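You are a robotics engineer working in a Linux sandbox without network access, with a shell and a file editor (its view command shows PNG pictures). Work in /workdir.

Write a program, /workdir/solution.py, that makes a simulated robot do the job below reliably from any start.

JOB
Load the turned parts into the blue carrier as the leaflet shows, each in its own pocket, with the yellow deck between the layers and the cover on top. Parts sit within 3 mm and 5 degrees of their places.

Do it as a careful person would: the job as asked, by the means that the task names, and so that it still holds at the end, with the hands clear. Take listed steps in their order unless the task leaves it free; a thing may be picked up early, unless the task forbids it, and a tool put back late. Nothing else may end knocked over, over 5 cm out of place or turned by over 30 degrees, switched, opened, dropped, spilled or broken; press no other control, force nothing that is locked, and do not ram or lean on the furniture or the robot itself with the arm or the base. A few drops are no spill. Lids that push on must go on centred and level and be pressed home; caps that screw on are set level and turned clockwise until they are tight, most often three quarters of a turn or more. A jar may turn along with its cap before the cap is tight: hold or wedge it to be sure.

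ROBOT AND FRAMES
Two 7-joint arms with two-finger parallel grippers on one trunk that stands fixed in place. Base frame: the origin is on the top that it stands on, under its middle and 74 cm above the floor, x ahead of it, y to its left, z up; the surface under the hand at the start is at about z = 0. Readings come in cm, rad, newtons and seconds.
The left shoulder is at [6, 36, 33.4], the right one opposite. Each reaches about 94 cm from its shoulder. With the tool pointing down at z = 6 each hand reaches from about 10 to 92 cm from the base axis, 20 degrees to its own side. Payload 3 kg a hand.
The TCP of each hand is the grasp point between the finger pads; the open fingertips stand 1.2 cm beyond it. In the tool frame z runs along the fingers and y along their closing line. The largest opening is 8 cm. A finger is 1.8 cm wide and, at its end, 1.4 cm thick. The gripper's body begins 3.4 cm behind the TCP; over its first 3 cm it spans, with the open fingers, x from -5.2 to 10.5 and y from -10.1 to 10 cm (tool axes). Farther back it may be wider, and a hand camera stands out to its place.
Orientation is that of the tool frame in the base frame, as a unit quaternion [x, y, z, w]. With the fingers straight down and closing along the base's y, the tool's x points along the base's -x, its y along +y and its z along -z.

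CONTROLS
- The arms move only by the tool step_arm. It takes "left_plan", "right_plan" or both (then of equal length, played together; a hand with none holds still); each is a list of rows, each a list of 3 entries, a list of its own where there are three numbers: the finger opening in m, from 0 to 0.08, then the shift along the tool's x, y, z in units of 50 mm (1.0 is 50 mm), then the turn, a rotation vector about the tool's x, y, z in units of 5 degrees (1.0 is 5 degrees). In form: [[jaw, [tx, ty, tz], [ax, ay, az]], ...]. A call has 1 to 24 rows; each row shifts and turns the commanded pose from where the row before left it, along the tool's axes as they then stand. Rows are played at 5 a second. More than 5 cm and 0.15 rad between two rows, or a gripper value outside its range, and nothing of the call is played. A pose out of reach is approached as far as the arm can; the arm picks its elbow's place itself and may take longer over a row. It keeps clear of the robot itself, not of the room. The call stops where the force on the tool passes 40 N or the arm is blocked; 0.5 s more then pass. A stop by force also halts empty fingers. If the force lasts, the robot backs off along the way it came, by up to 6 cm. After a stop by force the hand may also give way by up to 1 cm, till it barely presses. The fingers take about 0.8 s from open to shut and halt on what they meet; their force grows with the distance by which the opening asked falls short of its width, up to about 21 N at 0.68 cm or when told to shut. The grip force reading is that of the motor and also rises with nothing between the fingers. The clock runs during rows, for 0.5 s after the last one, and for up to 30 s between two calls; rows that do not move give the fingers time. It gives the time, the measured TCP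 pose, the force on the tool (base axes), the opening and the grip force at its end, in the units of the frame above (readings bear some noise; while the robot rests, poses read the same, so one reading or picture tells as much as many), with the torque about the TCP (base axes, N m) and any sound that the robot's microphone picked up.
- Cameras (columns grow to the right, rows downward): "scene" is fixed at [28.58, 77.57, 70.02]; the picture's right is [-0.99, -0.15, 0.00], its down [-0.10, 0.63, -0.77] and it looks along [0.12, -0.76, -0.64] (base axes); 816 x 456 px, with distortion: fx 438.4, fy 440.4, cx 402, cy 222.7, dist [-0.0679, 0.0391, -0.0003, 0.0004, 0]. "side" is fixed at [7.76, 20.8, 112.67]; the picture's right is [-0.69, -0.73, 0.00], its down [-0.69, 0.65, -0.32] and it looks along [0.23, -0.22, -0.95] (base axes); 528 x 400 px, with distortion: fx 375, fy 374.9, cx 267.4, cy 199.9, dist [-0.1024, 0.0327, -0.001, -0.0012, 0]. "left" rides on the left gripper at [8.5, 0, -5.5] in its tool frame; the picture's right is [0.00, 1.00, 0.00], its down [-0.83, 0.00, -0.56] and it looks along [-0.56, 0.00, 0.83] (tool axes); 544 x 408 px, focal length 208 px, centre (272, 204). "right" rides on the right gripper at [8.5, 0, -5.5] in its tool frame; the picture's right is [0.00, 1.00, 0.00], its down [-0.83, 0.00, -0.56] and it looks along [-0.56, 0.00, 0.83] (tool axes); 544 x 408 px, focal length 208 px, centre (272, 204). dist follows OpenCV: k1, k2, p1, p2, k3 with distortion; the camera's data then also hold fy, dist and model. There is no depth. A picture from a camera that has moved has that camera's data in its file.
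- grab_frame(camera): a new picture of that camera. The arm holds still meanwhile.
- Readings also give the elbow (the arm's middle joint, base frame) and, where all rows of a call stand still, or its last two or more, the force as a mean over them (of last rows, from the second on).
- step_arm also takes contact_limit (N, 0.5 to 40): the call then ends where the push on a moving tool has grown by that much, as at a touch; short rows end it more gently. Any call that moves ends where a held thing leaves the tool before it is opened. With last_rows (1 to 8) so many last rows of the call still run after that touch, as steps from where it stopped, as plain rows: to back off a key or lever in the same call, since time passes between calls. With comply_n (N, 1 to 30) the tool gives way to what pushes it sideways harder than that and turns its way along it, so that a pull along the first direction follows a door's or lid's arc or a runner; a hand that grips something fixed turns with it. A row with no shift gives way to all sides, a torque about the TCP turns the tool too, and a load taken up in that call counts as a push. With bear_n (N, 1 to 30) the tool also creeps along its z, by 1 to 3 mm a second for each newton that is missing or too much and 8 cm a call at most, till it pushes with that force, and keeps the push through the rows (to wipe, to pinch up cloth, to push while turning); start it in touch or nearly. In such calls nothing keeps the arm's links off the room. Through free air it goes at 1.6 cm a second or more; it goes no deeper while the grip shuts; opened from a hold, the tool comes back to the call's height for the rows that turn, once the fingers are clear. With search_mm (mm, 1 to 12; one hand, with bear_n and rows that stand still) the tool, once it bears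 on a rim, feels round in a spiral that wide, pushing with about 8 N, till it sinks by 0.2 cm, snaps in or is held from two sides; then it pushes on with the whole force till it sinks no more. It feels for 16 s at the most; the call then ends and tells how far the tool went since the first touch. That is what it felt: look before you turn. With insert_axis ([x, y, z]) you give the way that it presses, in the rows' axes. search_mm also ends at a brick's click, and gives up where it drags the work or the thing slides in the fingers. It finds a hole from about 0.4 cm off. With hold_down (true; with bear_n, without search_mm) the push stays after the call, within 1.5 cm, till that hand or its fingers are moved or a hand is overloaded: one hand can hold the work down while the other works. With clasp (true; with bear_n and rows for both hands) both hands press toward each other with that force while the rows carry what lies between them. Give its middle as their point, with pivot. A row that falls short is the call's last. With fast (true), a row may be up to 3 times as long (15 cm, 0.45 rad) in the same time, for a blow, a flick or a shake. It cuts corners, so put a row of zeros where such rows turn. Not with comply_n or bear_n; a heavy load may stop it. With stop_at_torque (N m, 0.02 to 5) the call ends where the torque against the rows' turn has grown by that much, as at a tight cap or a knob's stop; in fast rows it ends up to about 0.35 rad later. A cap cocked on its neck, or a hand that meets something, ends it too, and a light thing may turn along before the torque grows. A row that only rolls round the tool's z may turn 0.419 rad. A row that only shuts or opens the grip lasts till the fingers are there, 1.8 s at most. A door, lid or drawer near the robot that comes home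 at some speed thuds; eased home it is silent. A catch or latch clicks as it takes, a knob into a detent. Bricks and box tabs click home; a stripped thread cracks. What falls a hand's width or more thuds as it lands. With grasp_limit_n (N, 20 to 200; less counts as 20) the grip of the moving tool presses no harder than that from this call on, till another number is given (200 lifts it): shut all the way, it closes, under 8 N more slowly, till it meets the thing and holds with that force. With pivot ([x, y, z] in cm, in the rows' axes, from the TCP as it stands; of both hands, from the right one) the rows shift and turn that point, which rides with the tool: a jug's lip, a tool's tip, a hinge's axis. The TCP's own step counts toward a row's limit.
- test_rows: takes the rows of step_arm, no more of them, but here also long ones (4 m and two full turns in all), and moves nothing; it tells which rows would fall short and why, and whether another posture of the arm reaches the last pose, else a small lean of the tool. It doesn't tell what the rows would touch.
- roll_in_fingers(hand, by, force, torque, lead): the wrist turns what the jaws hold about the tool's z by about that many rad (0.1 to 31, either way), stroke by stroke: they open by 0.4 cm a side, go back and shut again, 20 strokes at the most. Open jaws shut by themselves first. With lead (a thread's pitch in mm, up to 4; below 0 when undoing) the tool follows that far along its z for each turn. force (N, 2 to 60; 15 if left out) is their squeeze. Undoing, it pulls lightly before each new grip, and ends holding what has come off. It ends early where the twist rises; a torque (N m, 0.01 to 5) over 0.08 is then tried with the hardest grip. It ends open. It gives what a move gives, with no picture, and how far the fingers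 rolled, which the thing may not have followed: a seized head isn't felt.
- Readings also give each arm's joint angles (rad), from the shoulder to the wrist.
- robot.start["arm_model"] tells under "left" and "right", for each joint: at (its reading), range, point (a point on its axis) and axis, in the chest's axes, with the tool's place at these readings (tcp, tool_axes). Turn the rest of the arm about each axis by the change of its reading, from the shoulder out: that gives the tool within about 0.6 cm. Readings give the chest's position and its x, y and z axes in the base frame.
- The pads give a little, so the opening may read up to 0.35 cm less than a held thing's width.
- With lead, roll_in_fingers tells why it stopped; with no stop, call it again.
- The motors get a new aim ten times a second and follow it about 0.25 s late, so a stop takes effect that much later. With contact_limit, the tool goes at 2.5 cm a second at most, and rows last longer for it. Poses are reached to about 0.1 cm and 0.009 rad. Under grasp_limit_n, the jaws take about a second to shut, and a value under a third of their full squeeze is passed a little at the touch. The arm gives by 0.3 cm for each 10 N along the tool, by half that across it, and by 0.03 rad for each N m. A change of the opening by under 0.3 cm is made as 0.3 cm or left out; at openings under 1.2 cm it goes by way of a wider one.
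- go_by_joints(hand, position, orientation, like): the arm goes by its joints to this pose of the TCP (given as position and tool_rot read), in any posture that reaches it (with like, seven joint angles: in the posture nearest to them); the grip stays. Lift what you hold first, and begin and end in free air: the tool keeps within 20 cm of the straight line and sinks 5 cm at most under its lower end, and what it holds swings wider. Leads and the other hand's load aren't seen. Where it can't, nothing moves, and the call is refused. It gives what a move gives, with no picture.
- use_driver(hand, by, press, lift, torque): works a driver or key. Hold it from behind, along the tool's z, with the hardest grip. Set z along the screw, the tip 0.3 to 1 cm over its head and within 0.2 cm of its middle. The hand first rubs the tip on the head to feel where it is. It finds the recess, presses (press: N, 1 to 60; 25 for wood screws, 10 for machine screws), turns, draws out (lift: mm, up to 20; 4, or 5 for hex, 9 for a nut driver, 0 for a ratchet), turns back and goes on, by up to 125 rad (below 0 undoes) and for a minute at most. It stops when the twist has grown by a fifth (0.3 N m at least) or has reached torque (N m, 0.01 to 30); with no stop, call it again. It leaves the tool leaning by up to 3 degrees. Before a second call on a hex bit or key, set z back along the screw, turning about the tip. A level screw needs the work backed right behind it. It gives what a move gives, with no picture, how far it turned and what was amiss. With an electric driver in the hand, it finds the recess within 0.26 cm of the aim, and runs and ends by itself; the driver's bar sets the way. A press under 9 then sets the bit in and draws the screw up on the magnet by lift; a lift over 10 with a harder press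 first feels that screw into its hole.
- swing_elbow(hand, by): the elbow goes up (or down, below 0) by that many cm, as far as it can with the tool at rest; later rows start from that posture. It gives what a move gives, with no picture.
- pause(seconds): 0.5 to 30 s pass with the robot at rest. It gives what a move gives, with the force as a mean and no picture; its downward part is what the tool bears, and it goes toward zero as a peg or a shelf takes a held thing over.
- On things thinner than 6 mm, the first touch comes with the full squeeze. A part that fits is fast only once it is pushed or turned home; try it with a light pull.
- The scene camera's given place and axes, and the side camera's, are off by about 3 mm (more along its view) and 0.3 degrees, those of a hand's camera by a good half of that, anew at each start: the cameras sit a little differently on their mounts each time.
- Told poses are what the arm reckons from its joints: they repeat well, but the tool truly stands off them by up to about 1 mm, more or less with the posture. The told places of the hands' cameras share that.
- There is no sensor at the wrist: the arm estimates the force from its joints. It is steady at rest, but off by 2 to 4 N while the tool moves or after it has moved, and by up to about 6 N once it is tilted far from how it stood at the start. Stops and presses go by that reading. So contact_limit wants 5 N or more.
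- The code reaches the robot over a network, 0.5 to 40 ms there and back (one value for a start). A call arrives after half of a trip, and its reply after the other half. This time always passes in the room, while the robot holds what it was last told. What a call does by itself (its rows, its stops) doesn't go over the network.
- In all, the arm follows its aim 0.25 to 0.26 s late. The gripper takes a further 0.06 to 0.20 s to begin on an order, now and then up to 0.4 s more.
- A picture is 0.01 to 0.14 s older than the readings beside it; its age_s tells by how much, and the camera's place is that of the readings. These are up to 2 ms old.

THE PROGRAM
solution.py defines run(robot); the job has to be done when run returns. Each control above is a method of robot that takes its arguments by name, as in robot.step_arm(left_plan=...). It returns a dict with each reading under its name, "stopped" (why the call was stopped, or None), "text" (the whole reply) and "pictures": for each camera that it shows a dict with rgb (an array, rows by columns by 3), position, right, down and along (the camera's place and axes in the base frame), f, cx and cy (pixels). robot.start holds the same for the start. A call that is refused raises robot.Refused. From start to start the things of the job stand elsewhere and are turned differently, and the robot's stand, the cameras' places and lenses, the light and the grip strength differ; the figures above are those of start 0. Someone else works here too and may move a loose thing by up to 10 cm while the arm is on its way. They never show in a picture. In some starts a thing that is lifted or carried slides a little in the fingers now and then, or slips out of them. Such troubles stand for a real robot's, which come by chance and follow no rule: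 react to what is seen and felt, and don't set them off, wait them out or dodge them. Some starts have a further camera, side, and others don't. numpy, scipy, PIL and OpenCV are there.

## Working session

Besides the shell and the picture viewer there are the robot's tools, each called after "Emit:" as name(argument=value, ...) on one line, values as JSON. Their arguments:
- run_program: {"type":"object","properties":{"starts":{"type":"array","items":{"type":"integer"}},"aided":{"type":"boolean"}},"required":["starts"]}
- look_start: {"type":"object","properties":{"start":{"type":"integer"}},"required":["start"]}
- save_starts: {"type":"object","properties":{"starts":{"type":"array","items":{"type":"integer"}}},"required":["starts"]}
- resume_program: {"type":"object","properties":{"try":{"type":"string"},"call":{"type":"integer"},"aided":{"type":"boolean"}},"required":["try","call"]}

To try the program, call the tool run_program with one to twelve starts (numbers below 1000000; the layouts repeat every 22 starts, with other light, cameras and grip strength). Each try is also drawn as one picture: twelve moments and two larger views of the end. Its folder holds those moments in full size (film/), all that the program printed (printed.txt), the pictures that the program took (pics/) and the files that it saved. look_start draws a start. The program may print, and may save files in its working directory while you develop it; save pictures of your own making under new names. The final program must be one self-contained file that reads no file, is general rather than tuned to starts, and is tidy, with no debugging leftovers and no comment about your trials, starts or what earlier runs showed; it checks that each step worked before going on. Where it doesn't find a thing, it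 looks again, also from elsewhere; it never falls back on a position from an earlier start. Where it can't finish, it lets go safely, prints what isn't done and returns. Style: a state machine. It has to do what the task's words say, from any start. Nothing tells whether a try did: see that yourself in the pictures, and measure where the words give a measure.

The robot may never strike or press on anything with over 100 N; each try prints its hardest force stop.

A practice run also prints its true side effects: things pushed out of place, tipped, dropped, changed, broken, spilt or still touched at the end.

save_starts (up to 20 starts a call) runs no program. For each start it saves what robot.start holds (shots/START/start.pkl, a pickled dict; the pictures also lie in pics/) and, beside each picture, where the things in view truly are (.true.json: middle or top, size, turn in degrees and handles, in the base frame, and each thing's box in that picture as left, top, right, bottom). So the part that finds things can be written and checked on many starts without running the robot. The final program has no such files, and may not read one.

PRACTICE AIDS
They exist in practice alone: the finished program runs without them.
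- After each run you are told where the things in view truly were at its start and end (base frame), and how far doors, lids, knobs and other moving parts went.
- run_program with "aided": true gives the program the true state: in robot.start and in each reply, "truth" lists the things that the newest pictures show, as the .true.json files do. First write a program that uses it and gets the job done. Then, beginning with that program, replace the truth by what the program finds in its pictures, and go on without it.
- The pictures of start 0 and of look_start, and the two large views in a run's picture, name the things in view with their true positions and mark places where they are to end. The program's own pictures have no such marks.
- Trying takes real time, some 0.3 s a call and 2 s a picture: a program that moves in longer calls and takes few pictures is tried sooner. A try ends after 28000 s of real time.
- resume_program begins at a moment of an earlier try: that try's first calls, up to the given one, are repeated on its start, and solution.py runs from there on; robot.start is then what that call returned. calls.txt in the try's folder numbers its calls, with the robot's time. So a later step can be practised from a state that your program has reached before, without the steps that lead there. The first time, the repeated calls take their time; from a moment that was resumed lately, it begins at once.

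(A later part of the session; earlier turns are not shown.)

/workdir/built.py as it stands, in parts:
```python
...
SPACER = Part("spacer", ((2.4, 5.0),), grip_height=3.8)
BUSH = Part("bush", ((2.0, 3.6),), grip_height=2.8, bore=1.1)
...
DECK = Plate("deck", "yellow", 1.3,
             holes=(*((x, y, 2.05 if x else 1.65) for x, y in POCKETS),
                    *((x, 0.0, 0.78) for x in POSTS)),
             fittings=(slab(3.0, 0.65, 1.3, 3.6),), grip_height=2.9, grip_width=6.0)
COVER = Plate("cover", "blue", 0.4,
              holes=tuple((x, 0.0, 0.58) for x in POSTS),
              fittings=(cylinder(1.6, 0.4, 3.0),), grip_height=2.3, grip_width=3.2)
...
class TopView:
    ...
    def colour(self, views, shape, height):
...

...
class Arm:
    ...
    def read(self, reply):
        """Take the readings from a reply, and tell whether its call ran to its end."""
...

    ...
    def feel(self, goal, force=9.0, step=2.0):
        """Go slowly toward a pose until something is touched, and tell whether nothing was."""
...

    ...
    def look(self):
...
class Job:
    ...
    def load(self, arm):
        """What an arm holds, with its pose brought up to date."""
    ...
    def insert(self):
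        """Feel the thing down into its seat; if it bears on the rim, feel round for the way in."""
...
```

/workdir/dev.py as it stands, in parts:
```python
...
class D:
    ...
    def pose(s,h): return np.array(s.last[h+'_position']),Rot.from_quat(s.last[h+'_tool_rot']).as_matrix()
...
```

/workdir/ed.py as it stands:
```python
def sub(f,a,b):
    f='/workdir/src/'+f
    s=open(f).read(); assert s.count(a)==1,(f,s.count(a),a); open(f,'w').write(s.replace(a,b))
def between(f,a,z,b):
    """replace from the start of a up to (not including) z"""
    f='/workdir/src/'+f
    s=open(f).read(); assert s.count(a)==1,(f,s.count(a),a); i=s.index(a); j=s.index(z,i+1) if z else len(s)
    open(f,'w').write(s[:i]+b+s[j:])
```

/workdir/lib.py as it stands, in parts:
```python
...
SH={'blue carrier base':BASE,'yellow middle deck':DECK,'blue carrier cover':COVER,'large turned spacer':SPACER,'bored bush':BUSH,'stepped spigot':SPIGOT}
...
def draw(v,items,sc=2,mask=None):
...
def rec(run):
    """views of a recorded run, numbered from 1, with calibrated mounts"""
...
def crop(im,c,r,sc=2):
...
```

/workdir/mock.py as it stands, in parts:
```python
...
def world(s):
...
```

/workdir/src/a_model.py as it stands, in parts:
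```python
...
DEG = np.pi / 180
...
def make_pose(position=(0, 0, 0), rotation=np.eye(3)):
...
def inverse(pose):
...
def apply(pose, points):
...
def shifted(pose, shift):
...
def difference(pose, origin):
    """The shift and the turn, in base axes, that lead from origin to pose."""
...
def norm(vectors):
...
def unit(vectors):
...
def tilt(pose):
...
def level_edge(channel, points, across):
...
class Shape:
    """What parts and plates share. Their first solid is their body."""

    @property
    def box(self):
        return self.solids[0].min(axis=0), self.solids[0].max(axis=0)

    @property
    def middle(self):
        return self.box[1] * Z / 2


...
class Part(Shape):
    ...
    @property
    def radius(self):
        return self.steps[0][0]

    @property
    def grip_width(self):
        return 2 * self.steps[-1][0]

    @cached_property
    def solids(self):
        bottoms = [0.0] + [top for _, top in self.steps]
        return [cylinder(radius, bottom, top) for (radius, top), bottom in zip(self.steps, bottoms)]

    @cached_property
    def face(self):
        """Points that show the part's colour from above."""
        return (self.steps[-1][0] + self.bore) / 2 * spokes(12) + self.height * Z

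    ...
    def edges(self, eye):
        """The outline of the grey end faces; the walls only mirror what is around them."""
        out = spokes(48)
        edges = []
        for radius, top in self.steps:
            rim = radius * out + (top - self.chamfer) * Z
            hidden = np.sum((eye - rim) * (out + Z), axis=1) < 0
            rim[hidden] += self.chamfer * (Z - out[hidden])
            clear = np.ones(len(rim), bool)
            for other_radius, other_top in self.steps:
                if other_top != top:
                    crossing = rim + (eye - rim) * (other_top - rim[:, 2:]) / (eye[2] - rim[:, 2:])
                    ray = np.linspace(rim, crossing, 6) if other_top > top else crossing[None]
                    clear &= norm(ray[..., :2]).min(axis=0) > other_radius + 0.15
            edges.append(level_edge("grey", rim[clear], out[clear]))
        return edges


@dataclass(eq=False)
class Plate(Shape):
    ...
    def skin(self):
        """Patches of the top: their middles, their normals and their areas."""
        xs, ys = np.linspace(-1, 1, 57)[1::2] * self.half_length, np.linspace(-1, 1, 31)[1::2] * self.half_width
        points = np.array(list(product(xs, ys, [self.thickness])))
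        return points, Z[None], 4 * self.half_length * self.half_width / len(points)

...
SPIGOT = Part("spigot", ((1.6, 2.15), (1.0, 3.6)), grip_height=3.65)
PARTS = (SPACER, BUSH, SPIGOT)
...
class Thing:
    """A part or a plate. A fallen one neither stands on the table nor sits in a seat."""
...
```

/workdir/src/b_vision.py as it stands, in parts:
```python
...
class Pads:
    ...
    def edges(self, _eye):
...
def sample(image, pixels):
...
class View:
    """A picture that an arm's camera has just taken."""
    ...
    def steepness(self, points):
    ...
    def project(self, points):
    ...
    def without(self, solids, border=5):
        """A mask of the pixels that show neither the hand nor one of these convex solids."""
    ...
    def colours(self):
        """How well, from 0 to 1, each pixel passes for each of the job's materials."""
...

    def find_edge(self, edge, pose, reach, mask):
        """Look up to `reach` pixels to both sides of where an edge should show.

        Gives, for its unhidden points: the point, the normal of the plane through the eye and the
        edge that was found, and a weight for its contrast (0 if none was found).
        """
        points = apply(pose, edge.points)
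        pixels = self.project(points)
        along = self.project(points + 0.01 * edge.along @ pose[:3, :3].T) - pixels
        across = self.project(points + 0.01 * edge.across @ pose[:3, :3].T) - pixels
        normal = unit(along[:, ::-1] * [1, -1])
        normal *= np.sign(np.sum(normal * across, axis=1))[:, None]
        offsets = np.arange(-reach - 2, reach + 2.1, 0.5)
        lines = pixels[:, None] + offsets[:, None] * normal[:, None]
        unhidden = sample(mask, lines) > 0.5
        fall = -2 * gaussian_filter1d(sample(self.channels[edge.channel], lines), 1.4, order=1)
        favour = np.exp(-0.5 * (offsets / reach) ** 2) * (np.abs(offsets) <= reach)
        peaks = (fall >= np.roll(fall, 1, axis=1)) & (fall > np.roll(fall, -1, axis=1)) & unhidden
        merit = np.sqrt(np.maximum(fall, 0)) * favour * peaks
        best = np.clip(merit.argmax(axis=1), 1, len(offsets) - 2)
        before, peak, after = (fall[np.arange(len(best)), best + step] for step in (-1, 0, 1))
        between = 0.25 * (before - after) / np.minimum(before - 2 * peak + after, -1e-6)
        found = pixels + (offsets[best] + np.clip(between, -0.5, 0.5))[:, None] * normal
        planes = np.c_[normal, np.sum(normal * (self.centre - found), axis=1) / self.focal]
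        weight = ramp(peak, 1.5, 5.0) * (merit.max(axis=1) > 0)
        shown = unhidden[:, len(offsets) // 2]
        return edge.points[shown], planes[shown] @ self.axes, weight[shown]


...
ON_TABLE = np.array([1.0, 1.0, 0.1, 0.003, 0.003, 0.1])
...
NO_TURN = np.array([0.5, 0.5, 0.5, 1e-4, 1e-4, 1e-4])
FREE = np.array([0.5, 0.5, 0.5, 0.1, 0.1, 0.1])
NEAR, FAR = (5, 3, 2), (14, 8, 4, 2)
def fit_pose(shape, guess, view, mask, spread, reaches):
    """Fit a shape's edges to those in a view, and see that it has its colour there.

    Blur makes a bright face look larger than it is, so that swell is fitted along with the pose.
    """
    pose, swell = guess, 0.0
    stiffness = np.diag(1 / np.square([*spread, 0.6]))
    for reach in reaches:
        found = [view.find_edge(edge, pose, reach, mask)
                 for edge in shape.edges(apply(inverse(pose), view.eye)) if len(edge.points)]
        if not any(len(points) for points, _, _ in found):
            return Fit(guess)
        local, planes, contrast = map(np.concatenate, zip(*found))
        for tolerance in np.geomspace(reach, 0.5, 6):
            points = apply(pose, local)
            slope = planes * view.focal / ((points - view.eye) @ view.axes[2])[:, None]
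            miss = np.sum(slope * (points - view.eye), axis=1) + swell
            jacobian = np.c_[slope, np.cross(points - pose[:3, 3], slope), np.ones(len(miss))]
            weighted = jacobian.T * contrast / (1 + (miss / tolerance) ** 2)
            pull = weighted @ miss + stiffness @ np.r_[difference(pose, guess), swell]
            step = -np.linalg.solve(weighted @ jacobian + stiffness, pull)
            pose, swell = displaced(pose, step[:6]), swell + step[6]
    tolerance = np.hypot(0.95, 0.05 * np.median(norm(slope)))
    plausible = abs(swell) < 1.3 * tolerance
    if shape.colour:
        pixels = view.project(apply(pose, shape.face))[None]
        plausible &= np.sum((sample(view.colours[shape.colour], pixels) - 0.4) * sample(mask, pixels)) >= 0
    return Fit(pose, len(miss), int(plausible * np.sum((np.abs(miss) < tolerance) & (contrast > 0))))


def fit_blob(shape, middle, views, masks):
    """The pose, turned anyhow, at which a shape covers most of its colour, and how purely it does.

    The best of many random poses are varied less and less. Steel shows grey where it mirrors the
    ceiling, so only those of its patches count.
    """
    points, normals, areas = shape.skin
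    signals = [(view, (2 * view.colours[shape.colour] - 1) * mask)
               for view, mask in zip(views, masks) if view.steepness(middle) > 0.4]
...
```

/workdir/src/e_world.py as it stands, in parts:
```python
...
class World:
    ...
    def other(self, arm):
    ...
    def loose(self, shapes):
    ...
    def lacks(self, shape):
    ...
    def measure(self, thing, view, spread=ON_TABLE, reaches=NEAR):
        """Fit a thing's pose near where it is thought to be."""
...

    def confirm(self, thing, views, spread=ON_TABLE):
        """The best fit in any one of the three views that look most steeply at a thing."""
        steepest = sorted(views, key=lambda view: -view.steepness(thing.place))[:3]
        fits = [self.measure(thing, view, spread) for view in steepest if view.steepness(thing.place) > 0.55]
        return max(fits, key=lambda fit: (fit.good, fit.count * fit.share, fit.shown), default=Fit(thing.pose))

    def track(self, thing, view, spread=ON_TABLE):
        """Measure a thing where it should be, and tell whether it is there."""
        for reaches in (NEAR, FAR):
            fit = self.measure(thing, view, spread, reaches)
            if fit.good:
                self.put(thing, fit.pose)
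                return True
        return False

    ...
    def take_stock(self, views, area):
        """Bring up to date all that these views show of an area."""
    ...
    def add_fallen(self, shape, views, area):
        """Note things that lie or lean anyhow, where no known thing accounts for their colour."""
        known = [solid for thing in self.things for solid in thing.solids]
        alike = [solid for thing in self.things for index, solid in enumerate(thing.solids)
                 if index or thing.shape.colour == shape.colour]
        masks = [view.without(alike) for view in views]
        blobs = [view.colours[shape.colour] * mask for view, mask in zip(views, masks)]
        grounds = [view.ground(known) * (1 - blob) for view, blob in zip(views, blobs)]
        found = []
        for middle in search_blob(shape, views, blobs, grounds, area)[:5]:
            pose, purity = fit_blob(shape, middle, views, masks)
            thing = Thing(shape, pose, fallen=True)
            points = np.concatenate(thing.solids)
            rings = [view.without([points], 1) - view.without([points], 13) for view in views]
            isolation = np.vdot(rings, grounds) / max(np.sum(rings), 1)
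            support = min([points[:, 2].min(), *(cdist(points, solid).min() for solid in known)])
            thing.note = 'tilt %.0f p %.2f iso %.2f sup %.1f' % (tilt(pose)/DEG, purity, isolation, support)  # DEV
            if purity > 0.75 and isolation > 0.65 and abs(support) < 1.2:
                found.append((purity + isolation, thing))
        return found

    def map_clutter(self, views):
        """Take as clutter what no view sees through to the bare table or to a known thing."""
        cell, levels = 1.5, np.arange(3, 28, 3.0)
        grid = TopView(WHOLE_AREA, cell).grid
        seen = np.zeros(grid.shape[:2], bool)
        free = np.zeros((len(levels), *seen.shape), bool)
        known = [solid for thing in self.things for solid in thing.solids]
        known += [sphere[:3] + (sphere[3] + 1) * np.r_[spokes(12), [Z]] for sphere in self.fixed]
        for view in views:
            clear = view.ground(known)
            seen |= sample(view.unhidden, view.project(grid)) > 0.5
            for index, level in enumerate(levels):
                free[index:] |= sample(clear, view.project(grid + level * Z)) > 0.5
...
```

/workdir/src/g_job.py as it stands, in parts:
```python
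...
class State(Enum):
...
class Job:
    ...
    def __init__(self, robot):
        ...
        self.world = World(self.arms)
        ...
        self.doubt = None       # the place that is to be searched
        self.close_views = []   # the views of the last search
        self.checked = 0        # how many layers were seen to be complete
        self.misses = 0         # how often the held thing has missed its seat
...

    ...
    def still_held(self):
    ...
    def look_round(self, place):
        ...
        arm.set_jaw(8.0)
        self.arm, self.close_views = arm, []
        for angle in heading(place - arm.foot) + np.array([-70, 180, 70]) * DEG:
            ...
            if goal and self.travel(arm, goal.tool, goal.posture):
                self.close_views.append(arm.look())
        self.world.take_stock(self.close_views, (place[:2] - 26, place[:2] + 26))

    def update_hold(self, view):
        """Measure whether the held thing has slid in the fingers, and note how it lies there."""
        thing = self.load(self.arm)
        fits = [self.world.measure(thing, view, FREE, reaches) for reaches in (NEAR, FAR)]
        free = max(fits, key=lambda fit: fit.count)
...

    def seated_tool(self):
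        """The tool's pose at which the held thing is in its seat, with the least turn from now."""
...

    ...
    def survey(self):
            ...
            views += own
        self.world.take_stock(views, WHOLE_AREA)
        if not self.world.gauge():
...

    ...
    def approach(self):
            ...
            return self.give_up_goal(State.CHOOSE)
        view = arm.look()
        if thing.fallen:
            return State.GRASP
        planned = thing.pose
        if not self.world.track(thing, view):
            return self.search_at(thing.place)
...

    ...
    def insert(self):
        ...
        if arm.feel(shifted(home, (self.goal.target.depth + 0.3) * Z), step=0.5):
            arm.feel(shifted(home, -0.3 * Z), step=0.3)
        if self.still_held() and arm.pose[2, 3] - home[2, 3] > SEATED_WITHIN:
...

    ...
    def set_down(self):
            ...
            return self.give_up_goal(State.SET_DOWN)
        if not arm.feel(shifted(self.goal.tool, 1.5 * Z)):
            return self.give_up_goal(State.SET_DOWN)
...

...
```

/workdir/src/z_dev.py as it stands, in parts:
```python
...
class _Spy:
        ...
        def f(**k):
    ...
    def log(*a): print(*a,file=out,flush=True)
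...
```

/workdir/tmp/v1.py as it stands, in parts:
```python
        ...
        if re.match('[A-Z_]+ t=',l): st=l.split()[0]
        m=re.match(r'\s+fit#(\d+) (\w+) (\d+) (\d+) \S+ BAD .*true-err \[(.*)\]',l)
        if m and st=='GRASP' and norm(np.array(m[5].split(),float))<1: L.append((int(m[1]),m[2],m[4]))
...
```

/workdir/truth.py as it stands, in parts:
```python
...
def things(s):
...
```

View /workdir/tmp/a.png

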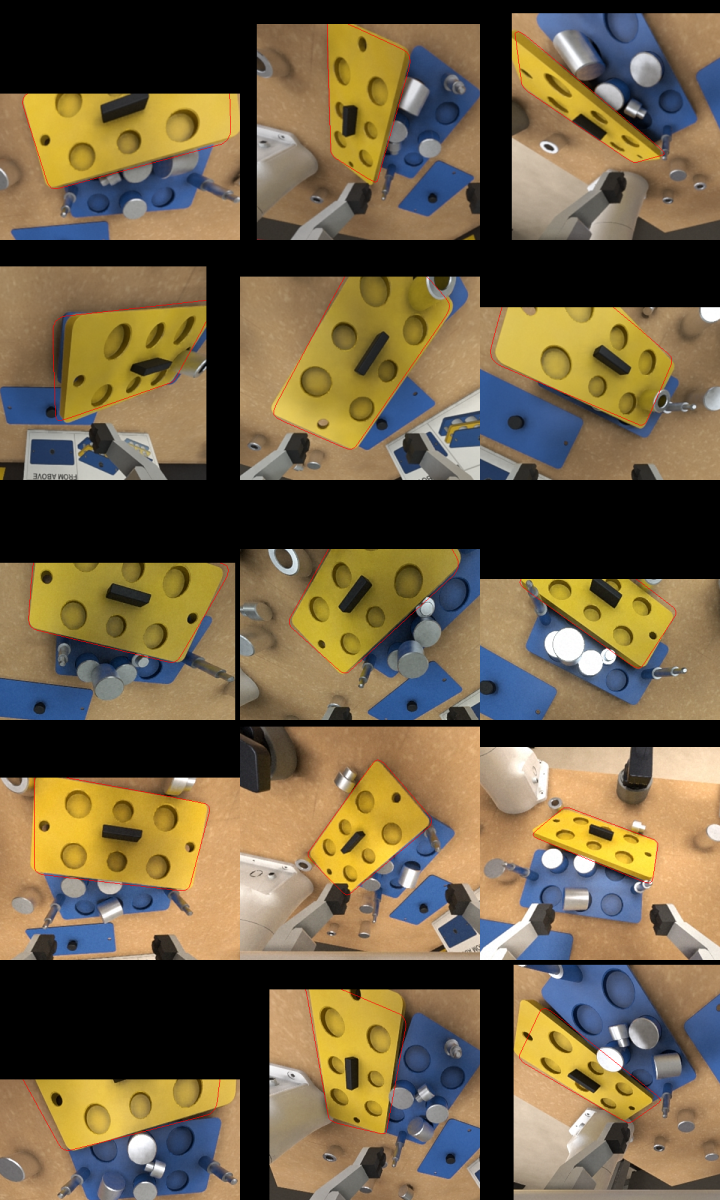

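```bash
cd /workdir && python - <<'E'
from ed import *
between('a_model.py','''        """Patches of the top: their''','''    @cached_property
    def outline''','''        """Patches of the top and the walls: their middles, their normals and their areas."""
        top = np.array(list(product(np.linspace(-1, 1, 57)[1::2] * self.half_length,
                                    np.linspace(-1, 1, 31)[1::2] * self.half_width, [self.thickness])))
        rim, out = self.outline
        areas = (4 * self.half_length * self.half_width / len(top),
                 4 * (self.half_length + self.half_width) * self.thickness / len(rim))
        return (np.r_[top, rim - self.thickness / 2 * Z], np.r_[np.tile(Z, (len(top), 1)), out],
                np.repeat(areas, (len(top), len(rim))))

''')
sub('e_world.py','def confirm(self, thing, views, spread=ON_TABLE):','def confirm(self, thing, views, spread=ON_TABLE, reaches=NEAR):')
sub('e_world.py','fits = [self.measure(thing, view, spread) for view in steepest if view.steepness(thing.place) > 0.55]','''fits = [self.measure(thing, view, spread, reaches)
                for view in steepest if view.steepness(thing.place) > 0.55]''')
sub('e_world.py','''            points = np.concatenate(thing.solids)
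            rings''','''            if shape not in PARTS:
                thing.pose = self.confirm(thing, views, FREE, FAR).pose
            points = np.concatenate(thing.solids)
            rings''')
sub('e_world.py','''            if purity > 0.75 and''','''            if shape not in PARTS: f = self.confirm(thing, views, FREE); print('\\n  ', apply(thing.pose, 1.8 * Z), tilt(thing.pose) // DEG, thing.note, f.shown, f.count, end='')  # TMP
            if purity > 0.75 and''')
E
python t_fallen.py p 0 1 4 100 103 105 | cut -c1-100; sed -i '/# TMP$/d' src/e_world.py
```

```text
0 deck [([19.8, -12.4, 5.0], 28)] 
   [ 19.83  -12.454   5.104] 28.0 tilt 26 p 0.88 iso 0.95 sup 0.0 273 263([20.4, -12.4, 4.1], 'tilt 
1 deck [([30.6, 8.4, 9.6], 24)] 
   [30.586  8.502  9.582] 23.0 tilt 20 p 0.89 iso 0.96 sup 0.3 245 218([30.6, 8.0, 8.5], 'tilt 20 p 
4 deck [([41.1, -10.3, 5.7], 36)] 
   [ 41.227 -10.341   5.492] 36.0 tilt 30 p 0.73 iso 0.98 sup -0.3 307 228
100 deck [([22.9, 6.6, 4.1], 17)] 
   [22.941  6.509  4.056] 17.0 tilt 10 p 0.90 iso 0.95 sup -0.0 187 180([23.3, 6.5, 3.0], 'tilt 10 p
103 deck [([19.8, -7.5, 5.0], 28)] 
   [19.715 -7.437  4.976] 27.0 tilt 25 p 0.94 iso 0.94 sup -0.1 305 296([20.2, -7.6, 4.0], 'tilt 25 
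105 deck [([17.6, -20.2, 3.1], 8)] 
   [ 17.496 -20.287   3.243] 8.0 tilt 10 p 0.63 iso 0.90 sup -0.0 253 252
```

```bash
cd /workdir && awk '/^GRASP t=7[12]/{p=1} p' runs/014_start109/log.txt | grep -v -e 'as much as' -e 'bear:' | sed -E 's/ +/ /g; s/\[ /[/g; s/true-err/te/; s/ call [0-9]+//; s/stop step_arm.*hand\)://; s/; the commanded.*//' | cut -c1-125 | grep -v -E 'fit#[0-9]+ deck [0-9]+ [0-9]+ (0.9|1.0)' | head -64
```

```text
GRASP t=722 pic 98
 feel left [38.99 47.16 3.8 ] True miss [-0.03 -0.02 0.02] [0.16 -0.17 0.04] w 3.7 F [-0.1, 0.0, -0.8]
 fit#99 spigot 50 46 0.92 d [0.02 -0.05 -0. ] [0. 0. -0.] te [0.01 -0.08 0.01] tilt 0
 width 1.91 in_hand [-1.32 0. 3.6 ]
CARRY t=731 pic 99
 fit#100 spigot 28 0 0.00 BAD d [-0.1 0.02 0.03] [-0.1 -2.78 0.01] te [-0.29 0.02 0.8 ] tilt 1
 fit#100 spigot 31 0 0.00 BAD d [0.05 -0.14 -0.48] [-3.13 -1.95 0.05] te [-0.11 -0.04 0.29] tilt 1
 fit#100 spigot 29 13 0.45 BAD d [-0.1 0.01 -0.05] [-0. -0. 0.] te [-0.21 0. 0.72] tilt 1
ALIGN t=734 pic 100
 feel left [27.48 20.04 12.59] True miss [-0.05 0.06 0.02] [-0.04 -0.1 -0.02] w 1.87 F [0.0, 0.3, -0.3]
 fit#101 spigot 31 18 0.58 BAD d [0.04 -0.05 -0.45] [-0.75 -3.11 0.01] te [-0.19 -0.03 0.33] tilt 0
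 fit#101 spigot 31 18 0.58 BAD d [0.04 -0.04 -0.45] [-0.71 -3.1 0. ] te [-0.19 -0.03 0.33] tilt 0
 fit#101 spigot 28 0 0.00 BAD d [-0.07 -0.01 -0.02] [0. -0. 0.] te [-0.2 -0.02 0.76] tilt 0
INSERT t=739 pic 101
 feel left [27.45 20.03 11.7 ] True miss [0. 0.03 0.01] [-0.02 0.07 -0.01] w 1.87 F [-0.2, -0.2, -0.7]
 feel left [27.45 20.03 10.2 ] False miss [-0.02 -0.01 1.11] [-0.02 0.07 -0.01] w 1.87 F [-0.7, -0.7, 0.4]
  it sank and bears again, or is held from two sides
 feel left [27.58 20.19 19. ] True miss [-0.02 0.04 0.02] [0.11 -0.12 -0.02] w 1.87 F [-0.7, 0.7, -1.9]
CARRY t=758 pic 101
 fit#102 spigot 31 0 0.00 BAD d [-0.03 -0.05 -0.31] [-1.22 -1.55 0.01] te [-0.08 0.02 0.09] tilt 1
 fit#102 spigot 32 0 0.00 BAD d [-0.02 -0.01 -0.34] [-0.02 -1.74 0.03] te [-0.07 0.02 0.06] tilt 1
 fit#102 spigot 30 0 0.00 BAD d [-0.12 0.01 -0.06] [-0. -0. 0.] te [-0.12 0.05 0.34] tilt 1
ALIGN t=760 pic 102
 feel left [27.53 20.07 12.58] True miss [0. 0.06 0.02] [-0.06 -0.07 0.11] w 1.87 F [0.5, 0.5, -0.1]
 fit#103 spigot 32 0 0.00 BAD d [0.04 0.02 -0.48] [0.74 -1.51 -0. ] te [0.04 0.02 -0.02] tilt 1
 fit#103 spigot 32 0 0.00 BAD d [0.03 0.02 -0.48] [0.74 -1.46 -0.02] te [0.04 0.02 -0.02] tilt 1
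 fit#103 spigot 29 0 0.00 BAD d [-0.1 0.01 -0.04] [-0. -0. 0.] te [-0.05 0.03 0.42] tilt 1
INSERT t=765 pic 103
 feel left [27.56 20.07 11.71] True miss [0. -0.02 0.01] [-0.02 -0.05 0.06] w 1.87 F [0.0, 1.1, -0.1]
 feel left [27.56 20.07 10.21] False miss [0.01 0. 0.74] [0.07 -0.06 -0.08] w 1.89 F [0.3, 0.0, 2.1]
  it sank and bears again, or is held from two sides
 feel left [27.68 20.25 19. ] True miss [-0.06 0.04 -0.06] [0.02 -0. 0.11] w 1.89 F [-0.2, 0.4, -1.9]
CARRY t=783 pic 103
 fit#104 spigot 29 16 0.55 BAD d [-0.27 0. 0.26] [-0.34 -2.53 -0.02] te [-0.23 0.06 0.53] tilt 3
 fit#104 spigot 31 25 0.81 d [-0.11 -0.05 -0.29] [-0.27 -1.62 0.01] te [-0.05 0.01 -0.02] tilt 3
 fit#104 spigot 29 10 0.34 BAD d [-0.13 -0.02 -0.06] [0. -0. 0.] te [-0.02 0.04 0.21] tilt 3
ALIGN t=785 pic 104
 feel left [27.76 20.1 12.87] True miss [-0.04 0.02 -0.01] [-0.01 -0.2 -0.08] w 1.89 F [-0.4, -0.4, -0.6]
 fit#105 spigot 32 24 0.75 d [0.1 -0.03 -0.19] [-0.82 -0.06 0. ] te [-0.01 -0.01 -0.17] tilt 3
 fit#105 spigot 32 24 0.75 d [0.1 -0.03 -0.19] [-0.84 -0.05 0. ] te [-0.01 -0.01 -0.17] tilt 3
 fit#105 spigot 31 22 0.71 d [0.01 0.01 -0. ] [-0. 0. 0.] te [-0.1 0. 0.02] tilt 3
INSERT t=790 pic 105
 feel left [27.78 20.11 11.98] True miss [0.01 0.06 0.05] [0.12 -0.06 -0.06] w 1.89 F [-0.1, 1.3, 0.2]
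 feel left [27.78 20.11 10.48] False miss [0.02 0.03 0.42] [0.03 -0.05 0.07] w 1.89 F [-1.0, 0.3, 2.2]
RELEASE t=792 pic 105
 fit#106 spigot 36 33 0.92 d [-0.02 0.04 0. ] [-0. 0. -0.] te [-0.08 0.02 -0.04] tilt 0
CHOOSE t=797 pic 106
CHECK t=797 pic 106
 15 cover(50.4,1.5) deck*(31.7,20.1) carrier(31.6,20.1) spacer*(35.7,27.3) spigot*(35.7,20.1) spacer*(35.7,20.1) spacer*(27.6
CHOOSE t=807 pic 109
 > right cover [50.42 1.52 2.34] yaw -8 pitch 0 cost 2.5 [1.29 3.92] [0.7 0.28 0. 2.09 0. 0.77 0.85] cpu 0.1
APPROACH t=807 pic 109
 fit#110 cover 149 149 1.00 d [-0.11 -0.11 -0.04] [-0.03 -0.04 0.08] te [0.01 -0.09 0.01] tilt 0
GRASP t=818 pic 110
 feel right [50.31 1.41 2.34] True miss [0. 0.05 -0.02] [0.23 -0.23 0.22] w 4.87 F [0.5, 2.0, 4.3]
 fit#111 cover 82 79 0.96 d [-0.02 -0. 0.01] [-0.02 -0.03 0.02] te [-0.01 -0.1 0.01] tilt 0
 width 3.17 in_hand [-0.01 0. 2.31]
CARRY t=828 pic 111
 fit#112 cover 80 10 0.12 BAD d [-0.08 0.06 -0.07] [0.83 0.97 -1.12] te [-0.04 0.01 0.39] tilt 1
 fit#112 cover 82 78 0.95 d [-0.05 -0.04 -0.42] [-0.05 0.35 -0.18] te [-0.02 -0.07 0.03] tilt 1
ALIGN t=831 pic 112
 feel right [34.55 20.01 16.09] True miss [-0.02 0.07 0.01] [0.01 -0.06 0. ] w 3.17 F [1.7, 2.3, -0.3]
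 fit#113 cover 90 85 0.94 d [-0. 0.02 -0.01] [-0.08 -0.06 0.06] te [0.01 -0.03 -0. ] tilt 0
 fit#113 cover 90 85 0.94 d [-0. 0.02 -0.01] [-0.08 -0.06 0.06] te [0.01 -0.03 -0. ] tilt 0
```

```bash
cd /workdir && python - <<'E'
from ed import *
between('e_world.py','''            if shape not in PARTS:
                thing.pose = self.confirm''','''    def map_clutter''','''            if shape not in PARTS:
                fit = self.confirm(thing, views, FREE, FAR)
                thing.pose, purity = fit.pose, float(fit.good)
            points = np.concatenate(thing.solids)
            rings = [view.without([points], 1) - view.without([points], 13) for view in views]
            isolation = np.vdot(rings, grounds) / max(np.sum(rings), 1)
            support = min([points[:, 2].min(), *(cdist(points, solid).min() for solid in known)])
            thing.note = 'p %.2f iso %.2f sup %.1f' % (purity, isolation, support)  # DEV
            if purity > 0.75 and isolation > 0.65 and abs(support) < 1.2:
                found.append((purity + isolation, thing))
        for _, thing in sorted(found, key=lambda pair: -pair[0]):
            twins = [other for other in self.loose([shape]) if norm(other.middle - thing.middle) < 2.5]
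            if self.lacks(shape) and not twins:
                self.things.append(thing)

''')
sub('a_model.py','''    @property
    def solids(self):
        return [apply''','''    @property
    def middle(self):
        return apply(self.pose, self.shape.middle)

    @property
    def solids(self):
        return [apply''')
E
cat > mkhand.py <<'E'
from lib import *
import re
D=[]
for f in sorted(glob.glob('/workdir/runs/%s*/log.txt'%sys.argv[1])):
    run=f.split('/')[3]; st=None; L={}
    for l in open(f):
        if re.match('[A-Z_]+ t=',l): st=l.split()[0]
        m=re.match(r'\s+fit#(\d+) (spigot|bush|spacer) ',l)
        if m and st in('CARRY','ALIGN','GRASP'): L[int(m[1])]=(m[2],st)
    V,arms,calls=rec(run)
    for n,(name,st) in L.items():
        v=V[n]; c=[t for t in v.truth if name in t['name']]
        if not c: continue
        t=min(c,key=lambda t:norm(t['centre']-v.tool[:3,3]))
        D.append(dict(run=run,n=n,name=name,st=st,t=t,pic=list(calls[v.call][2]['pictures'].values())[0],arm=NS(pose=v.tool,width=v.opening,mount_error=v.arm.mount_error)))
pickle.dump(D,open('/workdir/tmp/hand.pkl','wb')); print(len(D))
E
python mkhand.py 014
cat > tmp/v7.py <<'E'
import sys; sys.path.insert(0,'/workdir')
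from lib import *
D=[d for d in pickle.load(open('/workdir/tmp/hand.pkl','rb')) if d['name']=='spigot' and d['st']!='GRASP']
D=[d for d in D if '109' in d['run']][:6]+[d for d in D if '109' not in d['run']][::3][:12]; ims=[]
for d in D:
    v=View({**d['pic'],'rgb':cv2.imdecode(d['pic']['rgb'],1)},d['arm']); T=make_pose(d['t']['centre']-1.8*Z)
    ims.append(crop(draw(v,[(SPIGOT,T)],2),v.project(T[:3,3]+2.5*Z),110,2))
cv2.imwrite('/workdir/tmp/a.png',np.vstack([np.hstack(ims[i:i+6]) for i in range(0,len(ims),6)]))
E
python tmp/v7.py
```

```text
496
```

View /workdir/tmp/a.png

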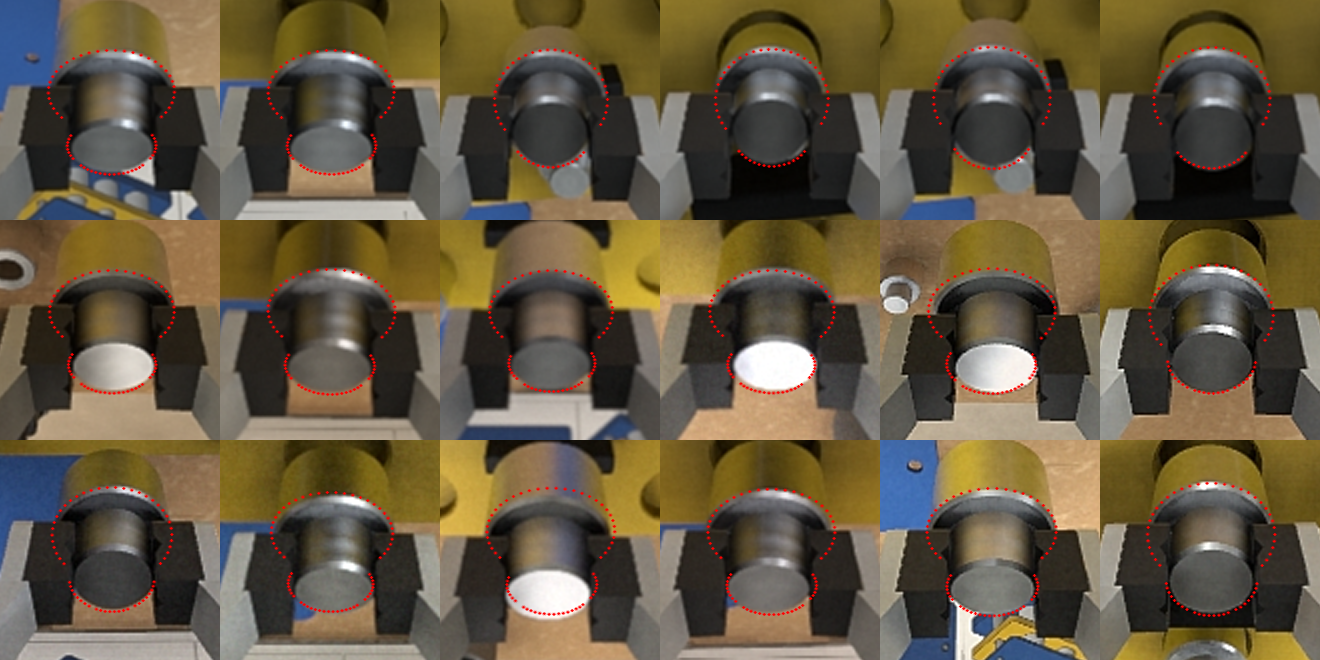

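```bash
cd /workdir && python - <<'E'
from ed import *
sub('a_model.py','''            edges.append(level_edge("grey", rim[clear], out[clear]))
''','''            edges.append(level_edge("grey", rim[clear], out[clear]))
            if radius < self.radius:
                near = ~clear & (np.sum(unit(eye - rim) * out, axis=1) > 0.4)
                edges.append(level_edge("light", rim[near], out[near]))
''')
sub('b_vision.py','''FREE = np''','''SLID = np.array([0.05, 0.05, 0.3, 1e-4, 1e-4, 1e-4])
FREE = np''')
between('g_job.py','''        fits = [self.world.measure(thing, view, FREE, reaches)''','''    def seated_tool''','''        self.in_hand = inverse(view.tool) @ find_held(thing, view)
        self.load(self.arm)

''')
sub('b_vision.py','''def fit_blob(''','''def find_held(thing, view):
    """The pose of a held thing, which may have slid down or turned between the fingers."""
    def best_fit(spread):
        return max((fit_pose(thing.shape, shifted(thing.pose, -slide * Z), view, mask, spread, NEAR)
                    for slide in np.arange(-0.3, 2.2, 0.3)), key=lambda fit: fit.good * fit.share)

    if thing.shape not in PARTS:
        mask = view.without(thing.solids[1:], 15)
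        free = max(best_fit(FREE), fit_pose(thing.shape, thing.pose, view, mask, FREE, FAR),
                   key=lambda fit: fit.count)
        return free.pose if free.good else thing.pose
    mask = view.unhidden
    firm = fit_pose(thing.shape, thing.pose, view, mask, NO_TURN / 10, NEAR)
    shift = difference(firm.pose, thing.pose)[:3]
    slid, free = best_fit(SLID), best_fit(FREE)
    if firm.good and firm.share > max(slid.share, free.share) - 0.15 and norm(shift) < 0.2:
        return shifted(thing.pose, shift @ view.tool[:3, 1] * view.tool[:3, 1])
    if free.good and free.share > max(0.85, slid.share + 0.2):
        return free.pose
    return slid.pose if slid.good else thing.pose


def fit_blob(''')
E
cat > t_hand.py <<'E'
from lib import *
D=[d for d in pickle.load(open('/workdir/tmp/hand.pkl','rb')) if d['st']!='GRASP']; rng=np.random.default_rng(0); R={}
for d in D[int(sys.argv[1])::2]:
    v=View({**d['pic'],'rgb':cv2.imdecode(d['pic']['rgb'],1)},d['arm']); sh=SH[d['t']['name']]; T=make_pose(d['t']['centre']-sh.height/2*Z)
    pit=int(np.sign(round(v.tool[2,0]*4)))
    for s in (0,rng.uniform(.3,1.5)):
        P=find_held(Thing(sh,shifted(T,s*Z)),v); e=difference(P,T); R.setdefault((sh.name,pit,s>0),[]).append((norm(e[:2]),e[2],tilt(P)/DEG))
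for k,e in sorted(R.items()):
    e=np.array(e); print(*k,len(e),'xy',np.percentile(e[:,0],[50,90,100]).round(2),'z',np.percentile(e[:,1],[0,10,50,90,100]).round(2),'turned',(e[:,2]>.5).sum())
E
python t_hand.py 0 > tmp/o0 & python t_hand.py 1 > tmp/o1; wait; cat tmp/o0; echo; grep -v 'turned 0' tmp/o1
```

```text
bush -1 False 3 xy [0.01 0.04 0.04] z [-0. -0. -0. -0.  0.] turned 0
bush -1 True 3 xy [0.01 0.04 0.04] z [-0.11 -0.07  0.06  0.9   1.1 ] turned 0
bush 0 False 31 xy [0.04 0.1  0.1 ] z [-0.24 -0.   -0.    0.    0.  ] turned 0
bush 0 True 31 xy [0.04 0.09 0.11] z [-0.24 -0.16 -0.09  0.02  0.07] turned 0
bush 1 False 12 xy [0.02 0.06 0.07] z [-0.27 -0.   -0.    0.    0.  ] turned 0
bush 1 True 12 xy [0.02 0.06 0.07] z [-0.27 -0.21 -0.06  0.02  0.05] turned 0
spacer -1 False 12 xy [0.   0.02 0.04] z [-0.  0.  0.  0.  0.] turned 0
spacer -1 True 12 xy [0.01 0.02 0.04] z [-0.16 -0.14 -0.04  1.06  1.17] turned 0
spacer 0 False 42 xy [0.04 0.09 0.11] z [-0.25 -0.    0.    0.    0.  ] turned 0
spacer 0 True 42 xy [0.05 0.09 0.11] z [-0.24 -0.17 -0.07  0.03  1.16] turned 0
spacer 1 False 18 xy [0.04 0.09 0.11] z [-0.25 -0.   -0.    0.    0.  ] turned 0
spacer 1 True 18 xy [0.05 0.09 0.11] z [-0.25 -0.22 -0.13 -0.02  0.05] turned 0
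spigot 0 False 17 xy [0.03 0.39 0.47] z [-0.14 -0.05  0.    0.07  0.12] turned 3
spigot 0 True 17 xy [0.03 0.23 0.4 ] z [-0.13 -0.08 -0.    0.09  0.2 ] turned 2
spigot 1 False 8 xy [0.02 0.04 0.05] z [-0.12 -0.03 -0.    0.    0.  ] turned 0
spigot 1 True 8 xy [0.03 0.05 0.06] z [-0.13 -0.12 -0.09 -0.03 -0.01] turned 0

spigot 0 False 17 xy [0.05 0.25 0.5 ] z [-0.   -0.    0.    0.14  0.21] turned 2
spigot 0 True 17 xy [0.06 0.25 0.49] z [-0.08 -0.07  0.02  0.16  0.22] turned 2
```

```bash
cd /workdir && python - <<'E'
from ed import *
between('b_vision.py','def find_held','def fit_blob','''def find_held(thing, view):
    """The pose of a held thing, which may have slid down between the fingers."""
    if thing.shape in PARTS:
        mask, spread, reaches = view.unhidden, SLID, NEAR
    else:
        mask, spread, reaches = view.without(thing.solids[1:], 15), FREE, FAR
    fit = max((fit_pose(thing.shape, shifted(thing.pose, -slide * Z), view, mask, spread, reaches)
               for slide in np.arange(-0.3, 2.2, 0.3)), key=lambda fit: fit.good * fit.count * fit.share)
    if not fit.good:
        return thing.pose
    shift, closing = difference(fit.pose, thing.pose)[:3], view.tool[:3, 1]
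    if thing.shape in PARTS and norm(shift) < 0.3:
        return shifted(thing.pose, shift @ closing * closing)
    return fit_pose(thing.shape, fit.pose, view, mask, spread, NEAR).pose


''')
sub('b_vision.py','''        pixels = view.project(apply(pose, shape.face))[None]
        plausible &= np.sum((sample(view.colours[shape.colour], pixels) - 0.4) * sample(mask, pixels)) >= 0
''','''        plausible &= view.shows(shape.colour, apply(pose, shape.face), mask, 0.4)
''')
sub('b_vision.py','''    def find_edge(''','''    def shows(self, colour, points, mask, least):
        """Whether those of the points that are in view have, on the whole, that much of a colour."""
        pixels = self.project(points)[None]
        return np.sum((sample(self.colours[colour], pixels) - least) * sample(mask, pixels)) >= 0

    def find_edge(''')
sub('e_world.py','''    def track(self, thing, view, spread=ON_TABLE):
        """Measure a thing where it should be, and tell whether it is there."""
        for reaches in (NEAR, FAR):
            fit = self.measure(thing, view, spread, reaches)''','''    def track(self, thing, view):
        """Measure a thing where it should be, and tell whether it is there."""
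        if thing.fallen and thing.shape in PARTS:
            points, normals, _ = thing.shape.skin
            top = apply(thing.pose, points[normals @ thing.pose[2, :3] > 0.7])
            return view.shows(thing.shape.colour, top, self.mask(view, thing), 0.7)
        for reaches in (NEAR, FAR):
            fit = self.measure(thing, view, FREE if thing.fallen else ON_TABLE, reaches)''')
sub('g_job.py','''        view = arm.look()
        if thing.fallen:
            return State.GRASP
        planned = thing.pose
        if not self.world.track(thing, view):''','''        planned = thing.pose
        if not self.world.track(thing, arm.look()):''')
between('g_job.py','''    def update_hold''','''    def seated_tool''','''    def look_at_load(self):
        """Take a view and note how the held thing lies in the fingers. Gives None if it is gone."""
        view = self.arm.look()
        if not self.still_held():
            return None
        self.thing.pose = find_held(self.load(self.arm), view)
        self.in_hand = inverse(view.tool) @ self.thing.pose
        return view

''')
s=open('src/g_job.py').read()
a='''        view = arm.look()
        if not self.still_held():
            return State.LOST
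        self.update_hold(view)
'''
assert s.count(a)==2
open('src/g_job.py','w').write(s.replace(a,'''        view = self.look_at_load()
        if not view:
            return State.LOST
'''))
sub('g_job.py','arm.feel(shifted(home, -0.3 * Z), step=0.3)','arm.feel(shifted(home, -0.4 * Z), step=0.3)')
sub('g_job.py','''        if not arm.feel(shifted(self.goal.tool, 1.5 * Z)):''','''        if not arm.feel(shifted(self.goal.tool, 2.5 * Z)):''')
sub('g_job.py','''        self.close_views = []   # the views of the last search
''','')
sub('g_job.py','self.arm, self.close_views = arm, []','self.arm, views = arm, []')
sub('g_job.py','self.close_views.append','views.append')
sub('g_job.py','take_stock(self.close_views','take_stock(views')
E
cat > srch.py <<'E'
from lib import *
R={}
for f in sorted(glob.glob(f'/workdir/runs/{sys.argv[1]}*/rec.pkl')):
    start,calls=pickle.load(open(f,'rb')); out=[]
    for i,(n,k,c) in enumerate(calls):
        if 'search_mm' not in k: continue
        h='left' if 'left_plan' in k else 'right'; b=calls[i-1][2]
        Rm=Rotation.from_quat(b[h+'_tool_rot']).as_matrix(); d=np.array(c[h+'_position'])-b[h+'_position']; y=Rm[:,1]; x=np.cross(y,-Z)
        name=min([SPACER,BUSH,SPIGOT,DECK,COVER],key=lambda s:abs(s.grip_width-b[h+'_width'])).name
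        out.append('%s%s p%.0f %.2f,%.2f,%.1f'%(h[0],name[:3].upper(),np.arcsin(Rm[2,0])/DEG,d@x,d@y,d[2]))
    print(f.split('/')[3][-3:],*out,sep=' | ')
E
python srch.py 014
```

```text
108 | rSPA p-0 0.10,0.02,-0.9 | lBUS p1 0.26,-0.33,-0.8 | rBUS p0 0.03,-0.01,-0.8
109 | rSPA p-0 0.20,0.05,-1.1 | rSPA p-0 0.16,0.05,-1.0 | lBUS p0 0.45,-0.03,-0.8 | lBUS p12 0.15,0.12,-0.7 | lSPI p20 -0.13,0.19,-0.3 | lSPI p20 -0.09,0.19,-0.0 | rCOV p-0 0.02,-0.17,-1.6
110 | rSPA p0 0.06,0.02,-0.9 | rSPA p0 0.14,-0.02,-0.9
111 | rSPA p-21 0.30,-0.09,-1.2 | rCOV p-0 -0.05,0.18,-1.5
112 | lSPA p-0 0.28,-0.35,-0.9 | rSPA p12 0.13,0.01,-1.0
113 | lSPA p-0 0.01,0.02,-0.9 | lSPA p0 0.12,-0.34,-0.9 | rSPA p0 0.09,0.09,-0.9 | lSPA p-12 0.09,-0.12,-1.0 | rBUS p-0 0.14,-0.08,-1.0
114 | lSPA p-20 0.28,0.01,-1.1
115 | lSPA p0 0.01,-0.06,-0.9 | rSPA p-0 0.15,-0.24,-1.1
116 | lSPA p0 0.20,-0.00,-1.1 | lSPA p20 0.19,-0.03,-1.2 | lSPA p0 0.06,-0.09,-1.0 | lBUS p-0 0.27,0.01,-0.8 | rCOV p0 0.02,-0.16,-1.3
117 | lSPA p1 0.09,-0.05,-0.9 | lSPA p-0 0.07,-0.08,-1.0 | lSPA p20 0.26,-0.03,-0.8 | lSPA p20 0.24,-0.10,-0.8 | rBUS p0 0.21,0.05,-0.9
118 | rSPA p-0 -0.00,0.14,-0.8 | rBUS p0 0.19,0.04,-1.0
119 | lSPA p0 0.05,0.02,-0.9 | lBUS p-0 0.02,-0.08,-0.8
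```

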